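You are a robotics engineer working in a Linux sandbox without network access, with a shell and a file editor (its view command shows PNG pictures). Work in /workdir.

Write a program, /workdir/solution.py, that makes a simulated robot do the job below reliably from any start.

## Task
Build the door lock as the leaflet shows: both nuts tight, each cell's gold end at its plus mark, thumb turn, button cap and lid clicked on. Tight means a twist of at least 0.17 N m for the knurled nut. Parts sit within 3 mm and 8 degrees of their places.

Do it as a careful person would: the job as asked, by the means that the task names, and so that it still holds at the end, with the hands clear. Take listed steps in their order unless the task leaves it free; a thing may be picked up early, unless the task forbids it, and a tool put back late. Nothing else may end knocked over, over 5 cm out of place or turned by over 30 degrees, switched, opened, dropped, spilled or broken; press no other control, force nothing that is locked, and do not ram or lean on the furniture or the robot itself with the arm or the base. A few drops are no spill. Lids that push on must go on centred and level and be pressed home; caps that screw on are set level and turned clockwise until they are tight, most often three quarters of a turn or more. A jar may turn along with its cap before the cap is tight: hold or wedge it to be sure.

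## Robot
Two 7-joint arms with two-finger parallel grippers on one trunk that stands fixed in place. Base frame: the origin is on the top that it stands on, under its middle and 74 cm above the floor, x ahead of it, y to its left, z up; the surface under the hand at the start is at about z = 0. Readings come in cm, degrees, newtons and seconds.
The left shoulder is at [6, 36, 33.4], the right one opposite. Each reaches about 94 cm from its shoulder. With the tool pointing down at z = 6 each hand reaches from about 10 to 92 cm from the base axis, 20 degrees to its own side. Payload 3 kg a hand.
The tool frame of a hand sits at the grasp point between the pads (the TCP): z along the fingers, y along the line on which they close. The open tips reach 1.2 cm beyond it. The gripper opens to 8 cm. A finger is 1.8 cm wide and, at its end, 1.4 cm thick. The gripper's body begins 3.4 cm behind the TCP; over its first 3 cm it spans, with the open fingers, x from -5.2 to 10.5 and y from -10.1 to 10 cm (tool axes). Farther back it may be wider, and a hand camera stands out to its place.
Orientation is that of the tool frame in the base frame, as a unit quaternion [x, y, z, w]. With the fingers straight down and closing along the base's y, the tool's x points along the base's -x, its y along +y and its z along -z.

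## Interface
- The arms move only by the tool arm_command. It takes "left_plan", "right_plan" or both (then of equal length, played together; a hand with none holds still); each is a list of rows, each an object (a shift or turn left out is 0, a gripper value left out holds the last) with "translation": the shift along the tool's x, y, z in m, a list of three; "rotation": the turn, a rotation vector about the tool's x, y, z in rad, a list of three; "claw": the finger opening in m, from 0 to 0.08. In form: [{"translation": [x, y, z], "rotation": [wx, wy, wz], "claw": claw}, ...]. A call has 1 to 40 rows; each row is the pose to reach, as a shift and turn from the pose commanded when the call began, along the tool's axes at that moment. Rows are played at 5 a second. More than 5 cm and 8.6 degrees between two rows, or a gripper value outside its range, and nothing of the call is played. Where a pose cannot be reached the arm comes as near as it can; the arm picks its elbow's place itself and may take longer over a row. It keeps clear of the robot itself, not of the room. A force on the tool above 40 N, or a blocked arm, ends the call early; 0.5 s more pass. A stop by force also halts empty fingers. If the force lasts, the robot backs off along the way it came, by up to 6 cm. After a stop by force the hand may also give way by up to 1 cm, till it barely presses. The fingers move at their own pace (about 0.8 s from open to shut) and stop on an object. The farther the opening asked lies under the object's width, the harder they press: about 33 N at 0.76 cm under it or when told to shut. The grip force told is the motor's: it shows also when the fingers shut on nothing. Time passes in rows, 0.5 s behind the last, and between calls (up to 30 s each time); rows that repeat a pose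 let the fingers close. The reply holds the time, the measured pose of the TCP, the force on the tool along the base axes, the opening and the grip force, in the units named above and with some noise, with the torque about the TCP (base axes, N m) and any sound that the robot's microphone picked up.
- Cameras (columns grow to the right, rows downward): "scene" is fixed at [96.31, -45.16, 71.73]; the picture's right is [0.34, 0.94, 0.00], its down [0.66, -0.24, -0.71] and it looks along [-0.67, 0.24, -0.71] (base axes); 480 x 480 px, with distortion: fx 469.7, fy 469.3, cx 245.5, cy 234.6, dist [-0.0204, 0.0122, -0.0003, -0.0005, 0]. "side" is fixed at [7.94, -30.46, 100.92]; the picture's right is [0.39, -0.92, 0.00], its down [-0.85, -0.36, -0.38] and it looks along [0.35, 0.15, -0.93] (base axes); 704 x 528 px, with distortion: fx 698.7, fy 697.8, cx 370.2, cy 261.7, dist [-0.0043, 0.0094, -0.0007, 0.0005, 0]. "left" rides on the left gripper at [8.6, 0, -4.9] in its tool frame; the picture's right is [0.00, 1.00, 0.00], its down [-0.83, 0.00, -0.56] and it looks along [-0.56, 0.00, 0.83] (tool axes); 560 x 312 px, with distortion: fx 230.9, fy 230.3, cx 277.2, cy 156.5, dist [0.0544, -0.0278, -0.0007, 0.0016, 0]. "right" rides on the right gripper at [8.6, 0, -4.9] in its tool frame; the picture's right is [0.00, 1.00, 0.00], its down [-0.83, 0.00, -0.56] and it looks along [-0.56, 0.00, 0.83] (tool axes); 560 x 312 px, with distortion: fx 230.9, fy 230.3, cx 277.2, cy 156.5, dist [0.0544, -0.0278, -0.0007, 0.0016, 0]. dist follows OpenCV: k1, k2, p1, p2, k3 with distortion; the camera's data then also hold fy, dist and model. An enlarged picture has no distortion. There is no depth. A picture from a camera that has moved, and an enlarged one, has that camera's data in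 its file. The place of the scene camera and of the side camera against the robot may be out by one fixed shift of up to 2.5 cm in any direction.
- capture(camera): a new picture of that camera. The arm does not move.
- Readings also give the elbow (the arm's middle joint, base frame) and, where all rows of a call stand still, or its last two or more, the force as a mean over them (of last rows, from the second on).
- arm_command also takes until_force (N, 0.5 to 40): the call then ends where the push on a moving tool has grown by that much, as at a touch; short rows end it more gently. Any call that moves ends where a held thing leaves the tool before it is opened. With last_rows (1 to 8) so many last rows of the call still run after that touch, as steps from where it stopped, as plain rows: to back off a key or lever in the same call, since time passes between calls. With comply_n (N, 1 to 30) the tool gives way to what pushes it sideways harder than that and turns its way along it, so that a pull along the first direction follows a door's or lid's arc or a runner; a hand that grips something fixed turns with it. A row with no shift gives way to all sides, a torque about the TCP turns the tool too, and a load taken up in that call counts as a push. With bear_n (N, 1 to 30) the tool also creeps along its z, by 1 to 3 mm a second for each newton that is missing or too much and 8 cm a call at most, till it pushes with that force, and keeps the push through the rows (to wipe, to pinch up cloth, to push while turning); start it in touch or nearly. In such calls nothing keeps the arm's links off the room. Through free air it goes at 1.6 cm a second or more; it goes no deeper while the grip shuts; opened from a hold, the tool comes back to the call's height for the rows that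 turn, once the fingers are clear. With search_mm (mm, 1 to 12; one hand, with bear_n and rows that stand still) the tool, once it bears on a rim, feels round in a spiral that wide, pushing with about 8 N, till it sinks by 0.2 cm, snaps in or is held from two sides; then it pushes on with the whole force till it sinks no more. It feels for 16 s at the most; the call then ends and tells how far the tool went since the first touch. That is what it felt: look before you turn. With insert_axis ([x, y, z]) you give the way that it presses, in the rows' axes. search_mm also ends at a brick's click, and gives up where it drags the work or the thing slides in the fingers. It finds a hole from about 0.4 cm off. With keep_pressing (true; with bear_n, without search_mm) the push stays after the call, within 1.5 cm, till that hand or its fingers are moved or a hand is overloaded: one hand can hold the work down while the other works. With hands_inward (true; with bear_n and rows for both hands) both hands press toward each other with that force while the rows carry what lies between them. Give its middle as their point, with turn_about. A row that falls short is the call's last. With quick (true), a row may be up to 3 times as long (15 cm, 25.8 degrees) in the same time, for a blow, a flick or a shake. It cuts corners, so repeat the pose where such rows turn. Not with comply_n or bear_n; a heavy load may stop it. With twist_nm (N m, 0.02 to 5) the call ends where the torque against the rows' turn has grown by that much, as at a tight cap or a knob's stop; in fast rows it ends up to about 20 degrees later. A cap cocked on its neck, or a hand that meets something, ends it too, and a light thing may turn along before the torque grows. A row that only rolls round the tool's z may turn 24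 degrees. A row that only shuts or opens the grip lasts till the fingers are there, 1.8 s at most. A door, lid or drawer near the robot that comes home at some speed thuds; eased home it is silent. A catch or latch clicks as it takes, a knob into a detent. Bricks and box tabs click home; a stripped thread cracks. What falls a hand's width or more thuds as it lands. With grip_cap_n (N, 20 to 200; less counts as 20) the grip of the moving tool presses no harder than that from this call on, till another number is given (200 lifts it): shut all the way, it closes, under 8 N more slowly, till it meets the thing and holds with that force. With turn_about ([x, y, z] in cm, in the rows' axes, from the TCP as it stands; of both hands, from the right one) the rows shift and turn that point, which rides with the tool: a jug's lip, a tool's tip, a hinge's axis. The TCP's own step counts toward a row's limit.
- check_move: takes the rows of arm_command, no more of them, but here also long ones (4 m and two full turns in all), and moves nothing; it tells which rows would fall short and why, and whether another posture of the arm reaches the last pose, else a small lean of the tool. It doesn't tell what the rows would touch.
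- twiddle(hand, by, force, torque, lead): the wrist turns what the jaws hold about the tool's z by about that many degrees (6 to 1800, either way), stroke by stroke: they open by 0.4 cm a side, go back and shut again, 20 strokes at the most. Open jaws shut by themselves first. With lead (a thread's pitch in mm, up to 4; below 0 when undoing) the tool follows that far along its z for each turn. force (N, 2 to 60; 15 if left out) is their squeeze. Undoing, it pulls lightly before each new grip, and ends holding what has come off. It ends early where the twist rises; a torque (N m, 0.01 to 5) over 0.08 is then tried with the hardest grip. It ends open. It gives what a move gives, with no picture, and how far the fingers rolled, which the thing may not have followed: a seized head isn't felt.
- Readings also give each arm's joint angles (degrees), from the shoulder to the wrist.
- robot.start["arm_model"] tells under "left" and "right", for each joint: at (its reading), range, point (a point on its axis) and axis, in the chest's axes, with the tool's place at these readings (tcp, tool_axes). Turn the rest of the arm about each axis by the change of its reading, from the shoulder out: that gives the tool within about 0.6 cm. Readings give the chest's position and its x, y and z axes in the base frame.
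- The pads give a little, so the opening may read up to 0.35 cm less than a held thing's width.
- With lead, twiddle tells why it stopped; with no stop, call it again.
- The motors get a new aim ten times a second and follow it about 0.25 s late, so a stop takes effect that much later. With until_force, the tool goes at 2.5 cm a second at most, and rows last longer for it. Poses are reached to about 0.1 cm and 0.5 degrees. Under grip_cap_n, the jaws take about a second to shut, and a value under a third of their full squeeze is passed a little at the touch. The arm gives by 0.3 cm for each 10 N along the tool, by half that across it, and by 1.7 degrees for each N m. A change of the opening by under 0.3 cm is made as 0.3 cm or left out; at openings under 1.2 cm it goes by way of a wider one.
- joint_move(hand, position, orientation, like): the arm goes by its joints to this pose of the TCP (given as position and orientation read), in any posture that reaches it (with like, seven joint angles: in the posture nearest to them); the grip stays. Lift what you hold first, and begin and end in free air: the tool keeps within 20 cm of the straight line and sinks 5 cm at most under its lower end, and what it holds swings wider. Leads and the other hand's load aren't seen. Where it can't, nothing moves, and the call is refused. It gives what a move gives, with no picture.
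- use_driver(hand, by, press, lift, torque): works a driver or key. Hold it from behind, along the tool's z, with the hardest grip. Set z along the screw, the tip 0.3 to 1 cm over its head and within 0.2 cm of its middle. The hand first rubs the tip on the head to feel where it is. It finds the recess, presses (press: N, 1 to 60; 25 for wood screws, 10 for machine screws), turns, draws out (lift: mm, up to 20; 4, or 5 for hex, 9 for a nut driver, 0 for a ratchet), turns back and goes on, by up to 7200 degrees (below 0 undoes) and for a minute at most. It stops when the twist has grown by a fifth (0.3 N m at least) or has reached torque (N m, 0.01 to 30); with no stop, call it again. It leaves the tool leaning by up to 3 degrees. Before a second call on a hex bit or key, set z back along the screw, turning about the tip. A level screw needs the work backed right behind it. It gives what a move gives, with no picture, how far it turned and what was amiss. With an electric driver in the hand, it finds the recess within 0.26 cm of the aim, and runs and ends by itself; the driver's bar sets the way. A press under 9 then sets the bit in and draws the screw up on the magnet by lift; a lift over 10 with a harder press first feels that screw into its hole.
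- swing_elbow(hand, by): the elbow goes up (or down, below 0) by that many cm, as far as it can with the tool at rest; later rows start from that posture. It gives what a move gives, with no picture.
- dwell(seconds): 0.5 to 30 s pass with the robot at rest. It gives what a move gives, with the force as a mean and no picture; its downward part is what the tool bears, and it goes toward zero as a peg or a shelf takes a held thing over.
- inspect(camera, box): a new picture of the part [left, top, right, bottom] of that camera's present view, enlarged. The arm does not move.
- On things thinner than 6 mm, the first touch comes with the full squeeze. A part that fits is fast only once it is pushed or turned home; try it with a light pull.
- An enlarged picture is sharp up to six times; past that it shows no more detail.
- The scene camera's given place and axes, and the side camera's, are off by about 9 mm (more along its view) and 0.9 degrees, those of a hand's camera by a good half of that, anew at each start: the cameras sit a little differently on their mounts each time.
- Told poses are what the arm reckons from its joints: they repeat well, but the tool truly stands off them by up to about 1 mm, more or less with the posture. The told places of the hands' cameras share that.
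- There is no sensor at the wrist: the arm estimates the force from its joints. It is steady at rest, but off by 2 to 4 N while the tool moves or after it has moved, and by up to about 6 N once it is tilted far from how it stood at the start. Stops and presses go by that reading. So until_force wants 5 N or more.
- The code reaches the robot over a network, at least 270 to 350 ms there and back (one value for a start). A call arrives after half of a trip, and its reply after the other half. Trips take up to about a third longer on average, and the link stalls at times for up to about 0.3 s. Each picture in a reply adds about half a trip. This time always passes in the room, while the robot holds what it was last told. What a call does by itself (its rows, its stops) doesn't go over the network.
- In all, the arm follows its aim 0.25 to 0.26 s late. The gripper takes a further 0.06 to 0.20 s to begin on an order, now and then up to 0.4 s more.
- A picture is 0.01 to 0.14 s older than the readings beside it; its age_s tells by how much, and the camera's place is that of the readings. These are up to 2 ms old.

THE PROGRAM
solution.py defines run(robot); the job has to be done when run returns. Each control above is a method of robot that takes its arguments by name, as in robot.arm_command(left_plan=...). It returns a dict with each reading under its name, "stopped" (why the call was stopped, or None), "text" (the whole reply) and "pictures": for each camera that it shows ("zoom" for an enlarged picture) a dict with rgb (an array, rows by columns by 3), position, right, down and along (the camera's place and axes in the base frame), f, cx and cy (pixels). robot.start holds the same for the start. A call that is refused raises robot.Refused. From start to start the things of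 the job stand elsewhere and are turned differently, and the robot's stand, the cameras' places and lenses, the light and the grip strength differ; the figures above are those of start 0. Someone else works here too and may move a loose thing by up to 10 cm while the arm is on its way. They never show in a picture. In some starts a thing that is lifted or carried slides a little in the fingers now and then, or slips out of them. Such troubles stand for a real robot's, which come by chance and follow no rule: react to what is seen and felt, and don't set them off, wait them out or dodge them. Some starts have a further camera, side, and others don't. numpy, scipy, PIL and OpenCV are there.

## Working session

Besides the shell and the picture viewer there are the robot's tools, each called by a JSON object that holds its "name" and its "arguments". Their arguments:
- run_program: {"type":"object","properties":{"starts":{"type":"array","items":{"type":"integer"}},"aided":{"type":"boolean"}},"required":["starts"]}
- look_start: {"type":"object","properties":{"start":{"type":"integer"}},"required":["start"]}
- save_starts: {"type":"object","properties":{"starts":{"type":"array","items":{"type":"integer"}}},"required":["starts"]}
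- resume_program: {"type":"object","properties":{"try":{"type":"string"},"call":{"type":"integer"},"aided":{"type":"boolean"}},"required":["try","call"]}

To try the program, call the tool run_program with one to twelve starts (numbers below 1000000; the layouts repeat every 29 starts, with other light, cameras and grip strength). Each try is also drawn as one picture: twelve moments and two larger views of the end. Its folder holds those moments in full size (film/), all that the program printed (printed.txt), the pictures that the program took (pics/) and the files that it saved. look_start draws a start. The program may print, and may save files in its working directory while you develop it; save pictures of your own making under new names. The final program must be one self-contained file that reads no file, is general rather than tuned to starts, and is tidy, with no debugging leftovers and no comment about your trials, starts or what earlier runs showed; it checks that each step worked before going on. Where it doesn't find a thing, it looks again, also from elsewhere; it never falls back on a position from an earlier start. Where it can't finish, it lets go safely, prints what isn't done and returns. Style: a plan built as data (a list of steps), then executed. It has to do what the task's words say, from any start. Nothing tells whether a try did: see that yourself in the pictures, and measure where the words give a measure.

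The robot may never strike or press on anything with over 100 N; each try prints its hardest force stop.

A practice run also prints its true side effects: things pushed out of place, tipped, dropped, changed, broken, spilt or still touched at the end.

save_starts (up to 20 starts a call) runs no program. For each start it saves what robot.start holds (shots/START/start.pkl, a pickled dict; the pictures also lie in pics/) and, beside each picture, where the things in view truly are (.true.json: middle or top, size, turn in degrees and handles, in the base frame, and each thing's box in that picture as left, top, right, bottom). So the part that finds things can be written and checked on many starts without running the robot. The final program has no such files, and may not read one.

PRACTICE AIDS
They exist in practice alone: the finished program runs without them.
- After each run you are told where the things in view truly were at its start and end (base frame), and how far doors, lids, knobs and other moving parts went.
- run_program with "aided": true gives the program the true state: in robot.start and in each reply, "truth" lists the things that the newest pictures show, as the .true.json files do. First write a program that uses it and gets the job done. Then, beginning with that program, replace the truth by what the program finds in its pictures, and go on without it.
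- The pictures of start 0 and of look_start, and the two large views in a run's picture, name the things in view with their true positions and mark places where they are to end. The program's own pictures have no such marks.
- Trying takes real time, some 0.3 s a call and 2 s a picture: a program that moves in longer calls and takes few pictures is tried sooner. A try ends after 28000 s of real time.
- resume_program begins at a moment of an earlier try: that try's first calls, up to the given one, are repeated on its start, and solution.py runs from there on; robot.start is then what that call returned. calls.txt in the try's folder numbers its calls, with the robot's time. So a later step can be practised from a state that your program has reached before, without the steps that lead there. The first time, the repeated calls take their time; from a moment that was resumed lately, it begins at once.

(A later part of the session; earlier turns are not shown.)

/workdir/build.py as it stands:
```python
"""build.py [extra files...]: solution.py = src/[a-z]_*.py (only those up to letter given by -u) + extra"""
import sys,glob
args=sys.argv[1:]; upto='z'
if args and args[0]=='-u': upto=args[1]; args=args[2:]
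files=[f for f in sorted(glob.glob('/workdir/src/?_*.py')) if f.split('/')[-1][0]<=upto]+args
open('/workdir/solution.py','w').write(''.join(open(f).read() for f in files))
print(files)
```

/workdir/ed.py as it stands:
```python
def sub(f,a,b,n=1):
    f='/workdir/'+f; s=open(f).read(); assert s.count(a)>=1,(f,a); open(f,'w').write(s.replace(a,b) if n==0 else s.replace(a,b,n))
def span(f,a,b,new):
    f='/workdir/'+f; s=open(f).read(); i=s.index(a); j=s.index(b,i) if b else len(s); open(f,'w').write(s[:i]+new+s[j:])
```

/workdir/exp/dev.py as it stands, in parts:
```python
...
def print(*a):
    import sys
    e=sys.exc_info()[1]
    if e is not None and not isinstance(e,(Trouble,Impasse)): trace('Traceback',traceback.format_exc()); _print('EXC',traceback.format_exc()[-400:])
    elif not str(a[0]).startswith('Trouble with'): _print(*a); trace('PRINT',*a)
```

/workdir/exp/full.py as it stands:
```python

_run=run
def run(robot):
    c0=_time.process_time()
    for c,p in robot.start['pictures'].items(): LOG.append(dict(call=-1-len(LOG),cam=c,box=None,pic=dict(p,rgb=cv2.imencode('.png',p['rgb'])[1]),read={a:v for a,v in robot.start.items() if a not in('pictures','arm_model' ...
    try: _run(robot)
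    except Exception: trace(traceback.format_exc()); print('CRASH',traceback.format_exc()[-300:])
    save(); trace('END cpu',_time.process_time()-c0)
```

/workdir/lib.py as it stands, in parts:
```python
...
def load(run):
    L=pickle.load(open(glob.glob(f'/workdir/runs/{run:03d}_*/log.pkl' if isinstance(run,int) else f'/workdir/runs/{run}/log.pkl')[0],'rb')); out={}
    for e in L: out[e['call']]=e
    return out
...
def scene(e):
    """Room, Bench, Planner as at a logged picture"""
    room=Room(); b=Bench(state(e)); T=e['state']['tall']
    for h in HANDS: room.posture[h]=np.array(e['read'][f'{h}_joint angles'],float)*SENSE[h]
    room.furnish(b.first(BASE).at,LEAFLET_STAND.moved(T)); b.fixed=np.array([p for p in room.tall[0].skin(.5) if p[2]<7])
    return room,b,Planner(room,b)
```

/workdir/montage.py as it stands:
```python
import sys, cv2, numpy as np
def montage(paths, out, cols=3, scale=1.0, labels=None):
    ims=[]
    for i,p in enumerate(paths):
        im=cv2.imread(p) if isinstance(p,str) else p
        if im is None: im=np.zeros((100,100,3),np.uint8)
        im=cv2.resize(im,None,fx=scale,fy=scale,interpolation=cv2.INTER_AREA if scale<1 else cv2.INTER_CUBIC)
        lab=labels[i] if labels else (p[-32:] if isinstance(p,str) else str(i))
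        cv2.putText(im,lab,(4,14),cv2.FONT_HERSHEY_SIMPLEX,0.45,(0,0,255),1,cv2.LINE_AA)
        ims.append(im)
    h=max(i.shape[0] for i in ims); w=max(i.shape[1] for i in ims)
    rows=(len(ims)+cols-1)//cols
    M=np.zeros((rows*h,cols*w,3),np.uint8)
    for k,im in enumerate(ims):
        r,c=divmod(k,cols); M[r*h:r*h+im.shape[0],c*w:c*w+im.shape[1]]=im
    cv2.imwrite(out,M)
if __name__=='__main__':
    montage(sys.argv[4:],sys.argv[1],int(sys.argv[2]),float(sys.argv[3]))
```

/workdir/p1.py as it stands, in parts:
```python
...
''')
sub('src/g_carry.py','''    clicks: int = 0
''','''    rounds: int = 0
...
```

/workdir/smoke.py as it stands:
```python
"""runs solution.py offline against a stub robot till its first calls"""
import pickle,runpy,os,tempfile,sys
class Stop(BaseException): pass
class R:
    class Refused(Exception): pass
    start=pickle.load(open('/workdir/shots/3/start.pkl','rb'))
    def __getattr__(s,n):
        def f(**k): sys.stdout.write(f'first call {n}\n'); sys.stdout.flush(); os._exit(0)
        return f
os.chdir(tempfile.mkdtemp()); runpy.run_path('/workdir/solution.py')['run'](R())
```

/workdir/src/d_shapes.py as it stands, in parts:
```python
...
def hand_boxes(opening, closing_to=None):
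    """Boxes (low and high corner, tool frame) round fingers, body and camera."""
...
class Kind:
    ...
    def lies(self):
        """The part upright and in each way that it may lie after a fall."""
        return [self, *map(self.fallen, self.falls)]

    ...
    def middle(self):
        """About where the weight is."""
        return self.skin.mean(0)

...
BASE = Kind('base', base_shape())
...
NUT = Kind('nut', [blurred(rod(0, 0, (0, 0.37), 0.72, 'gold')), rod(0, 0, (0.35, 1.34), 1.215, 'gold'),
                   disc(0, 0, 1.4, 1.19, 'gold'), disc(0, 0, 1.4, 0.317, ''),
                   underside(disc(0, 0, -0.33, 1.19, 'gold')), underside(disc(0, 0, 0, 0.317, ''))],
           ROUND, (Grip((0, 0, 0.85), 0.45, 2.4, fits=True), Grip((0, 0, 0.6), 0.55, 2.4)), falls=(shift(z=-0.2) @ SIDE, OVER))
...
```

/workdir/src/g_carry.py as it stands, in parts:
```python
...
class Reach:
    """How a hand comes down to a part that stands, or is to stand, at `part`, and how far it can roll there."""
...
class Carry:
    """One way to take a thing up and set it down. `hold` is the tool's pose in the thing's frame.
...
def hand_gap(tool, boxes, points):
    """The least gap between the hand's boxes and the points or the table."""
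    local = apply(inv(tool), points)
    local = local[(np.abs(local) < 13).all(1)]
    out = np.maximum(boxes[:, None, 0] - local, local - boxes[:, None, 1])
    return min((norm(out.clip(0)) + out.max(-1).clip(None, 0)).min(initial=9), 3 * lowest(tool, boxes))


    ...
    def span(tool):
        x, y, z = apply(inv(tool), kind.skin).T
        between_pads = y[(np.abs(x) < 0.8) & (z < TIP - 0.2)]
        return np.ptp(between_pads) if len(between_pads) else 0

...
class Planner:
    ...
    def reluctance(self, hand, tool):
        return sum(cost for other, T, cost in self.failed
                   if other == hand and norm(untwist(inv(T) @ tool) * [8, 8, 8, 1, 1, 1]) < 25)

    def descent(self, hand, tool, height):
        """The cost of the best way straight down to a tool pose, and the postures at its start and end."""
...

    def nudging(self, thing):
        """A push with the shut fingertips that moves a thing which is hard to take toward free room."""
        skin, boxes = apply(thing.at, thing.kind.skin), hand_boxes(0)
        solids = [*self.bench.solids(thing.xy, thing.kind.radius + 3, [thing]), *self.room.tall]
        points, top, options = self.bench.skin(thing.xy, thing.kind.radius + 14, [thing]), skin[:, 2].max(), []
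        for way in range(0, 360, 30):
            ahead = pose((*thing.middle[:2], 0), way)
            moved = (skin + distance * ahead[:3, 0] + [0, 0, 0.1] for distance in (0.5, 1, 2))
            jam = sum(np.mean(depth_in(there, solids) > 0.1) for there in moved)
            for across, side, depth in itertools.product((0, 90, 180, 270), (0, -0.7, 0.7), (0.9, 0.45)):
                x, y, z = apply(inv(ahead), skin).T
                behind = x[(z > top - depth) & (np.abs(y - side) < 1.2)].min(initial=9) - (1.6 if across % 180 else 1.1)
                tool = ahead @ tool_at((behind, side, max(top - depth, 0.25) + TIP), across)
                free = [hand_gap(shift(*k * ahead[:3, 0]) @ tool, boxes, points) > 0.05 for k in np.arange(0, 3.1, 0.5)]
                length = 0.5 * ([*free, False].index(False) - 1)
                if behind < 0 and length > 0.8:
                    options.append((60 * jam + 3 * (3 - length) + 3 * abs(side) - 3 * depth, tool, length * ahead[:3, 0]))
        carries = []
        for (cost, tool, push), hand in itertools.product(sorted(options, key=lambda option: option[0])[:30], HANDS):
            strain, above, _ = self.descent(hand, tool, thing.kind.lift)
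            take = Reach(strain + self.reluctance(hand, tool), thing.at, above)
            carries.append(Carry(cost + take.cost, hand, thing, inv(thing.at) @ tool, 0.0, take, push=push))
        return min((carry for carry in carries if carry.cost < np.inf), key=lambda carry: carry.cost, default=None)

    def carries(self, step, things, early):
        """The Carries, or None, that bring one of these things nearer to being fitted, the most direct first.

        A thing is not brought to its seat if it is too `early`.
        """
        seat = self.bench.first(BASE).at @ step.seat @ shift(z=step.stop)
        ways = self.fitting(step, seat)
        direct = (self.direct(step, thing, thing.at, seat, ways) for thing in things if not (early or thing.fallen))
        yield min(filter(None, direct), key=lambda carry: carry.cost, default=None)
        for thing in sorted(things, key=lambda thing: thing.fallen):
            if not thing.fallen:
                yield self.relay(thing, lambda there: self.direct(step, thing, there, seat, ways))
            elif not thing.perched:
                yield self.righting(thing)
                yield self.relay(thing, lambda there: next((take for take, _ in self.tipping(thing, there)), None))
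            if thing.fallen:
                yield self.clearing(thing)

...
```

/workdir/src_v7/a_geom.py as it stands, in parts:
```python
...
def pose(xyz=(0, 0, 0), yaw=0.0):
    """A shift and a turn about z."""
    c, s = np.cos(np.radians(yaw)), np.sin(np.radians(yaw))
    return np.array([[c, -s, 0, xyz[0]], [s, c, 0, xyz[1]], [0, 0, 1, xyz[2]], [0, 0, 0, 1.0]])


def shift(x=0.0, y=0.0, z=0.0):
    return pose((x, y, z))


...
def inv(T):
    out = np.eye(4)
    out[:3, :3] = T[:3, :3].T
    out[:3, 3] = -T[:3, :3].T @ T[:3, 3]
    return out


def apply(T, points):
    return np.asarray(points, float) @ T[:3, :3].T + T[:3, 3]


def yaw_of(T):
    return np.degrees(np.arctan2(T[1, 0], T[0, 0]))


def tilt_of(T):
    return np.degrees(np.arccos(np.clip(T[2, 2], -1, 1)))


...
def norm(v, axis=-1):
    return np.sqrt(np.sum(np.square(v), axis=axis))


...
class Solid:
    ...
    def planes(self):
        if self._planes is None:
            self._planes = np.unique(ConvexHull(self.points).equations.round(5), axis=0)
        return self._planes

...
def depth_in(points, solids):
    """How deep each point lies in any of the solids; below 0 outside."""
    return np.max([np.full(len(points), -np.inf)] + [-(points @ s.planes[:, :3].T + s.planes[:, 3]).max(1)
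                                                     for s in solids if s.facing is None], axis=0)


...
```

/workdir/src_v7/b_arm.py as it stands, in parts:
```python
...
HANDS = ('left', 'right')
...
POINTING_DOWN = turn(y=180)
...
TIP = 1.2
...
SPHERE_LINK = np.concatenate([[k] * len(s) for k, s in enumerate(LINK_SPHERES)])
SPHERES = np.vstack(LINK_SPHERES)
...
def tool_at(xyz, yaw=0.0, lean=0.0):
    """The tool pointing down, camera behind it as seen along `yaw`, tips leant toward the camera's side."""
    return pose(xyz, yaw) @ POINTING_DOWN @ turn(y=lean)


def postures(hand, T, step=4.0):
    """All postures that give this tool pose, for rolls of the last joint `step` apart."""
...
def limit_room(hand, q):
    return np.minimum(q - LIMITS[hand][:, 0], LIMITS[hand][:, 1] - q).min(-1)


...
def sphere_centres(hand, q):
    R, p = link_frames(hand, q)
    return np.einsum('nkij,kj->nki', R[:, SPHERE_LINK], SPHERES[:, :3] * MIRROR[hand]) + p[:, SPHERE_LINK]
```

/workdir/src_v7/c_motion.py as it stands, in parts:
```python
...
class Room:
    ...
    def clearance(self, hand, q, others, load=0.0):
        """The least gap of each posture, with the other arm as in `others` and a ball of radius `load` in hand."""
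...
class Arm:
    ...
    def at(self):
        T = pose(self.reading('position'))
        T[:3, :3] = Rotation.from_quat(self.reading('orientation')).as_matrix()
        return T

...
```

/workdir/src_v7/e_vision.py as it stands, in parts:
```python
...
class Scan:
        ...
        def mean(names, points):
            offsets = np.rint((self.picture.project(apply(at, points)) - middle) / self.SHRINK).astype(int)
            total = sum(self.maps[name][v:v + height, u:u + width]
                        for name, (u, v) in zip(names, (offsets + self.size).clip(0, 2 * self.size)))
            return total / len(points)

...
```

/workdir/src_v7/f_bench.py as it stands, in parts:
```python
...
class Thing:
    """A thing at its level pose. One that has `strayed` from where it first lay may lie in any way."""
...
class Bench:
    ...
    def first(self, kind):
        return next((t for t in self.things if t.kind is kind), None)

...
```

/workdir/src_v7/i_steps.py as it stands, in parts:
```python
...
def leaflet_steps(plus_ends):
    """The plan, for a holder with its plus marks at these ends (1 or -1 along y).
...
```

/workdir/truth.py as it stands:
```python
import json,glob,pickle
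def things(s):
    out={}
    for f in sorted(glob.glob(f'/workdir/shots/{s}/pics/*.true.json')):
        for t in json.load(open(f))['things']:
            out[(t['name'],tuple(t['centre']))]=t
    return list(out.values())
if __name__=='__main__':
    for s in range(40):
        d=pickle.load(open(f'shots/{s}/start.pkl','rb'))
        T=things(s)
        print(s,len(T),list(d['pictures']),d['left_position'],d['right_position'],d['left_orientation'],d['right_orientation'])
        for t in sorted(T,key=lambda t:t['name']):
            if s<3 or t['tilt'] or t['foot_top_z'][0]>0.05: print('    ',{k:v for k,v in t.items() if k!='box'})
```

```bash
cd /workdir; cat > p2.py <<'E'
from ed import *
span('src/g_carry.py','''    def nudging(self, thing):''','''    def carries(self, step''','''    def pushes(self, thing, way):
        """The pushes (cost, tool's pose, shift) with which the shut fingertips can move a thing this way round the compass."""
        skin, boxes = apply(thing.at, thing.kind.skin), hand_boxes(0)
        solids = [*self.bench.solids(thing.xy, thing.kind.radius + 3, [thing]), *self.room.tall]
        points = self.bench.skin(thing.xy, thing.kind.radius + 14, [thing])
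        ahead = pose((*thing.middle[:2], 0), way)
        forward, (x, y, z) = ahead[:3, 0], apply(inv(ahead), skin).T
        jam = sum(np.mean(depth_in(skin + distance * forward + [0, 0, 0.1], solids) > 0.1) for distance in (0.5, 1, 2))
        hemmed = np.max(points[:, 2] / 2 - norm((points - thing.middle - 3 * forward)[:, :2]), initial=-3)
        for across, lean, side, depth in itertools.product(range(0, 360, 90), (0, -28, 40), 0.7 * np.arange(-2, 3), (0.9, 0.45)):
            behind = x[(z > z.max() - depth) & (np.abs(y - side) < 1.2)].min(initial=9) - (1.6 if across % 180 else 1.1)
            tool = ahead @ tool_at((behind, side, max(z.max() - depth, 0.25 + abs(lean) / 65)), across, lean) @ shift(z=-TIP)
            if behind < 0 and hand_gap(tool, boxes, skin) > 0:
                free = (k for k in np.arange(0, 3.1, 0.5) if hand_gap(shift(*k * forward) @ tool, boxes, points) < 0.05)
                length = next(free, 3.5) - 0.5
                if length > 0.8:
                    yield 60 * jam + 3 * (hemmed + 3 - length + abs(side) - depth) + abs(lean) / 8, tool, length * forward

    def nudging(self, thing):
        """A push with the shut fingertips that moves a thing which is hard to take toward free room."""
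        best = None
        for cost, tool, push in sorted((option for way in range(0, 360, 30) for option in self.pushes(thing, way)),
                                       key=lambda option: option[0]):
            for hand in HANDS if best is None or cost + 3 < best.cost else ():
                strain, above, _ = self.descent(hand, tool, thing.kind.lift)
                take = Reach(strain + self.reluctance(hand, tool), thing.at, above)
                if cost + take.cost < (np.inf if best is None else best.cost):
                    best = Carry(cost + take.cost, hand, thing, inv(thing.at) @ tool, 0.0, take, push=push)
        return best

''')
sub('src/g_carry.py','''                free = (k for k in np.arange(0, 3.1, 0.5) if hand_gap(shift(*k * forward) @ tool, boxes, points) < 0.05)
                length = next(free, 3.5) - 0.5
''','''                touches = (k for k in np.arange(0, 3.1, 0.5) if hand_gap(shift(*k * forward) @ tool, boxes, points) < 0.05)
                length = next(touches, 3.5) - 0.5
''')
E
python p2.py; cat > t_p4.py <<'E'
from lib import *
L=load('039_start43'); e=L[1078]; room,b,pl=scene(e); B=b.first(BASE).at; S=e['state']['tall']; del L
steps=leaflet_steps((1,1,1,1))
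k=NUT.lies[2]; th=Thing(k,pose((70.6,-9.4,0)),strayed=True); b.things.append(th)
for i in range(5):
    t=time.time(); c=pl.best(steps[12],[th]); print(apply(inv(S),th.middle).round(1),c and (c.hand,round(c.cost,1),round(tilt_of(c.hold@POINTING_DOWN)),c.push is not None and (S[:3,:3].T@c.push).round(1),apply(inv(S),(th.at@c.hold)[:3,3]).round(1)),round(time.time()-t))
    if not c or c.push is None: break
    th.at=shift(*c.push*.8)@th.at
E
python t_p4.py
```

```text
[22.3  5.2  0.7] ('right', np.float64(15.7), 40, array([0.8, 2.9, 0. ]), array([23. ,  2.1,  1.8])) 50
[22.9  7.5  0.7] ('right', np.float64(15.2), 28, array([0.8, 2.9, 0. ]), array([24.1,  4.3,  2. ])) 49
[23.5  9.8  0.7] ('right', np.float64(10.8), 28, array([0.8, 2.9, 0. ]), array([24.7,  6.6,  2. ])) 46
[24.1 12.2  0.7] None 42
```

```bash
cd /workdir; cat > p3.py <<'E'
from ed import *
G='src/g_carry.py'
sub(G,'''        hemmed = np.max(points[:, 2] / 2 - norm((points - thing.middle - 3 * forward)[:, :2]), initial=-3)
''','''        high = np.vstack([points, *(solid.skin(1) for solid in self.room.tall)])
        hemmed = np.max(high[:, 2] / 2 - norm((high - thing.middle - 3 * forward)[:, :2]), initial=-3)
''')
sub(G,"ahead = pose((*thing.middle[:2], 0), way)","ahead = pose((*thing.middle[:2], 0), yaw_of(self.bench.first(BASE).at) + way)")
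sub(G,"can move a thing this way round the compass.","can move a thing at this angle to the base's x.")
E
python p3.py; python t_p4.py
```

```text
[22.3  5.2  0.7] ('right', np.float64(29.3), 40, array([-0.,  3.,  0.]), array([23. ,  2.4,  1.8])) 49
[22.3  7.6  0.7] ('right', np.float64(40.5), 28, array([-0.,  3.,  0.]), array([24.2,  4.8,  2. ])) 49
[22.3 10.   0.7] None 46
```

```bash
cd /workdir; cat > t_p5.py <<'E'
from lib import *
L=load('039_start43'); e=L[1078]; room,b,pl=scene(e); B=b.first(BASE).at; S=e['state']['tall']; del L
k=NUT.lies[2]; th=Thing(k,pose((70.6,-9.4,0)),strayed=True); b.things.append(th); room.daring=1.6
for way in (240,270,300,330):
  for cost,tool,push in sorted(pl.pushes(th,way),key=lambda o:o[0])[:6]:
    q=postures('right',tool); q=q[limit_room('right',q)>13]
    print(way,round(cost,1),apply(inv(S),tool[:3,3]).round(1),(S[:3,:3].T@tool[:3,2]).round(2),(S[:3,:3].T@tool[:3,0]).round(2),len(q) and room.clearance('right',q,room.parked).max().round(1),[round(pl.descent(h,tool,12.5)[0],1) for h in HANDS])
E
python t_p5.py
```

```text
240 46.0 [24.3  7.2  1.8] [-0.56  0.32 -0.77] [-0.66  0.38  0.64] -1.3 [inf, inf]
240 46.5 [24.8  7.   2. ] [-0.41  0.23 -0.88] [ 0.76 -0.44 -0.47] 1.2 [inf, np.float64(6.0)]
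240 46.6 [24.9  6.9  1.8] [-0.56  0.32 -0.77] [-0.66  0.38  0.64] -0.7 [inf, inf]
240 47.4 [24.3  7.2  1.9] [-0.56  0.32 -0.77] [-0.66  0.38  0.64] -1.3 [inf, inf]
240 48.0 [24.9  6.9  1.9] [-0.56  0.32 -0.77] [-0.66  0.38  0.64] -0.7 [inf, inf]
240 48.6 [25.3  6.6  2. ] [-0.41  0.23 -0.88] [ 0.76 -0.44 -0.47] 1.5 [inf, np.float64(4.8)]
270 6.8 [22.8  8.   2. ] [-0.47  0.   -0.88] [ 0.88 -0.   -0.47] -0.7 [inf, inf]
270 6.9 [23.   8.   1.8] [-0.64  0.   -0.77] [-0.77  0.    0.64] -3.0 [inf, inf]
270 8.3 [23.   8.   1.9] [-0.64  0.   -0.77] [-0.77  0.    0.64] -3.0 [inf, inf]
270 8.9 [23.5  8.   2. ] [-0.47  0.   -0.88] [ 0.88 -0.   -0.47] -0.7 [inf, inf]
270 9.0 [23.7  8.   1.8] [-0.64  0.   -0.77] [-0.77  0.    0.64] 0 [inf, inf]
270 10.4 [23.7  8.   1.9] [-0.64  0.   -0.77] [-0.77  0.    0.64] 0 [inf, inf]
```

```bash
cd /workdir; python - <<'E'
from ed import *
sub('src/g_carry.py',"""        for across, lean, side, depth in itertools.product(range(0, 360, 90), (0, -28, 40), 0.7 * np.arange(-2, 3), (0.9, 0.45)):""","""        for across, lean, side, depth in itertools.product(range(0, 360, 90), (0, -30, 40), 0.8 * np.arange(-2, 3), (0.9, 0.45)):""")
E
sed -i 's/(240,270,300,330)/(270,)/; s/\[:6\]/[:12]/' t_p5.py; python t_p5.py; python t_p4.py
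```

```text
270 6.9 [23.   8.   1.8] [-0.64  0.   -0.77] [-0.77  0.    0.64] -3.0 [inf, inf]
270 8.3 [23.   8.   1.9] [-0.64  0.   -0.77] [-0.77  0.    0.64] -3.0 [inf, inf]
270 9.3 [23.8  8.   1.8] [-0.64  0.   -0.77] [-0.77  0.    0.64] 0 [inf, inf]
270 10.7 [23.8  8.   1.9] [-0.64  0.   -0.77] [-0.77  0.    0.64] 0 [inf, inf]
270 11.7 [24.6  7.8  1.8] [-0.64  0.   -0.77] [-0.77  0.    0.64] 0 [inf, inf]
270 13.1 [24.6  7.8  1.9] [-0.64  0.   -0.77] [-0.77  0.    0.64] 0 [inf, inf]
[22.3  5.2  0.7] ('right', np.float64(29.3), 40, array([-0.,  3.,  0.]), array([23. ,  2.4,  1.8])) 47
[22.3  7.6  0.7] None 51
```

```bash
cd /workdir; sed -i 's/(0, -30, 40), 0.8/(0, -27, 40), 0.8/' src/g_carry.py; python t_p5.py; python t_p4.py
```

```text
270 6.6 [22.8  8.   2. ] [-0.45  0.   -0.89] [ 0.89 -0.   -0.45] -0.7 [inf, inf]
270 6.9 [23.   8.   1.8] [-0.64  0.   -0.77] [-0.77  0.    0.64] -3.0 [inf, inf]
270 8.3 [23.   8.   1.9] [-0.64  0.   -0.77] [-0.77  0.    0.64] -3.0 [inf, inf]
270 9.0 [23.6  8.   2. ] [-0.45  0.   -0.89] [ 0.89 -0.   -0.45] -0.7 [inf, inf]
270 9.3 [23.8  8.   1.8] [-0.64  0.   -0.77] [-0.77  0.    0.64] 0 [inf, inf]
270 10.7 [23.8  8.   1.9] [-0.64  0.   -0.77] [-0.77  0.    0.64] 0 [inf, inf]
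270 11.4 [24.4  7.8  2. ] [-0.45  0.   -0.89] [ 0.89 -0.   -0.45] -0.5 [inf, inf]
270 11.7 [24.6  7.8  1.8] [-0.64  0.   -0.77] [-0.77  0.    0.64] 0 [inf, inf]
270 13.1 [24.6  7.8  1.9] [-0.64  0.   -0.77] [-0.77  0.    0.64] 0 [inf, inf]
[22.3  5.2  0.7] ('right', np.float64(29.3), 40, array([-0.,  3.,  0.]), array([23. ,  2.4,  1.8])) 51
[22.3  7.6  0.7] ('right', np.float64(40.6), 27, array([-0.,  3.,  0.]), array([24.4,  4.9,  2. ])) 55
[22.3 10.   0.7] None 49
```

```bash
cd /workdir; cat > t_p6.py <<'E'
from lib import *
L=load('039_start43'); e=L[1078]; room,b,pl=scene(e); S=e['state']['tall']; del L
for xyz,yaw,lean in [((24.4,7.8,2),180,-27),((23.3,5.2,2.6),180,-27),((23.3,5.2,2.6),150,-27),((23.3,5.2,2.6),210,-27),((23.3,5.2,2.4),270,40),((23.3,5.2,2.4),300,45),((23.3,5.2,2.4),330,45)]:
  T=S@tool_at(xyz,yaw,lean)
  for h in HANDS:
    q=postures(h,T)
    if not len(q): print(xyz,yaw,lean,h,'unreachable'); continue
    lr=limit_room(h,q); C=sphere_centres(h,q); s=room.tall[0]; g=(C@s.planes[:,:3].T+s.planes[:,3]).max(-1)-SPHERES[:,3]
    k=np.argmax(np.minimum(g.min(1),(lr-13)/3+1)); print(xyz,yaw,lean,h,q[k].round(),lr[k].round(),g[k].min().round(1),SPHERE_LINK[g[k].argmin()],SPHERES[g[k].argmin()],room.clearance(h,q[k:k+1],room.parked).round(1),round(hand_gap(T,hand_boxes(0),s.skin(.5)),2))
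E
python t_p6.py
```

```text
(24.4, 7.8, 2) 180 -27 left unreachable
(24.4, 7.8, 2) 180 -27 right [  -7.   77.   44.   55.  -21.   71. -113.] 22.0 1.2 6 [-3.   0.  14.7  2.3] [-0.5] 0.64
(23.3, 5.2, 2.6) 180 -27 left unreachable
(23.3, 5.2, 2.6) 180 -27 right [  17.   60.   -1.   70.   26.   66. -133.] 39.0 0.1 6 [-3.   0.  14.7  2.3] [0.1] -0.25
(23.3, 5.2, 2.6) 150 -27 left unreachable
(23.3, 5.2, 2.6) 150 -27 right [-22.  69.  49.  86. -27.  44. -81.] 30.0 0.0 6 [-3.   0.  14.7  2.3] [0.] -0.52
(23.3, 5.2, 2.6) 210 -27 left unreachable
(23.3, 5.2, 2.6) 210 -27 right [-147.  -75.  145.   47.   46.   91. -161.] 17.0 -1.9 6 [ 0.  -7.2 14.4  3.1] [-1.9] -2.26
(23.3, 5.2, 2.4) 270 40 left [ 125.  -84. -147.   38.    8.   63.   81.] 15.0 -0.7 6 [ 0.   7.2 14.4  3.1] [-0.7] -1.1
(23.3, 5.2, 2.4) 270 40 right [-11.  66.  48.  84. 107. -17.  23.] 16.0 -0.7 6 [ 0.  -7.2 14.4  3.1] [-0.7] -1.1
(23.3, 5.2, 2.4) 300 45 left unreachable
(23.3, 5.2, 2.4) 300 45 right [-23.  65.  46. 101.  15.  12.  87.] 32.0 -0.9 6 [ 8.5  0.  14.8  2.3] [-0.9] -1.39
(23.3, 5.2, 2.4) 330 45 left unreachable
(23.3, 5.2, 2.4) 330 45 right [ 148.  -84. -118.   83.  -27.   49.   91.] 15.0 -1.6 6 [ 8.5  0.  14.8  2.3] [-1.6] -1.64
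```

```bash
cd /workdir; python build.py exp/dev.py exp/full.py >/dev/null; python smoke.py; cat summ.py | head -30
```

```text
first call joint_move
import sys,glob,re,collections
for d in sorted(glob.glob(f'/workdir/runs/{int(sys.argv[1]):03d}_*')):
    try: T=open(d+'/trace.txt').read().splitlines()
    except FileNotFoundError: print(d,'no trace'); continue
    out=[]
    for l in T:
        m=re.match(r'(\d+): *(.*)',l)
        if not m: continue
        c,t=m.groups()
        if t.startswith('== '): w=re.match(r'== (.*) (direct|relay|righting|clearing|nudging) (\w)',t); out.append({'direct':'','relay':'>','righting':'^','clearing':'v','nudging':'~'}[w[2]]+w[1].replace('large ','L').replace('small ','S').replace('button ','').replace('thumb ','')+'@'+c*(w[2]=='righting'))
        elif t.startswith('!! ') and 'can look there' not in t: out.append(f'[{c} {t[12:60]}]')
        elif t.startswith('DROPPED'): out.append(f'[{t[:90]}]')
        elif t.startswith('>>') and ('thud' in t or 'crack' in t or 'force' in t): out.append(f'[{c} {t[3:70]}]')
        elif t.startswith('screwed'): out.append('s'+t.split()[1][:-3])
        elif t.startswith(('END','Traceback')): out.append(f'{c}:{t[:14]}')
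    print(d.split('/')[-1],' '.join(out).replace('@ ',' '),'|',open(d+'/printed.txt').read().strip().splitlines()[-1][:80],'\n')
```

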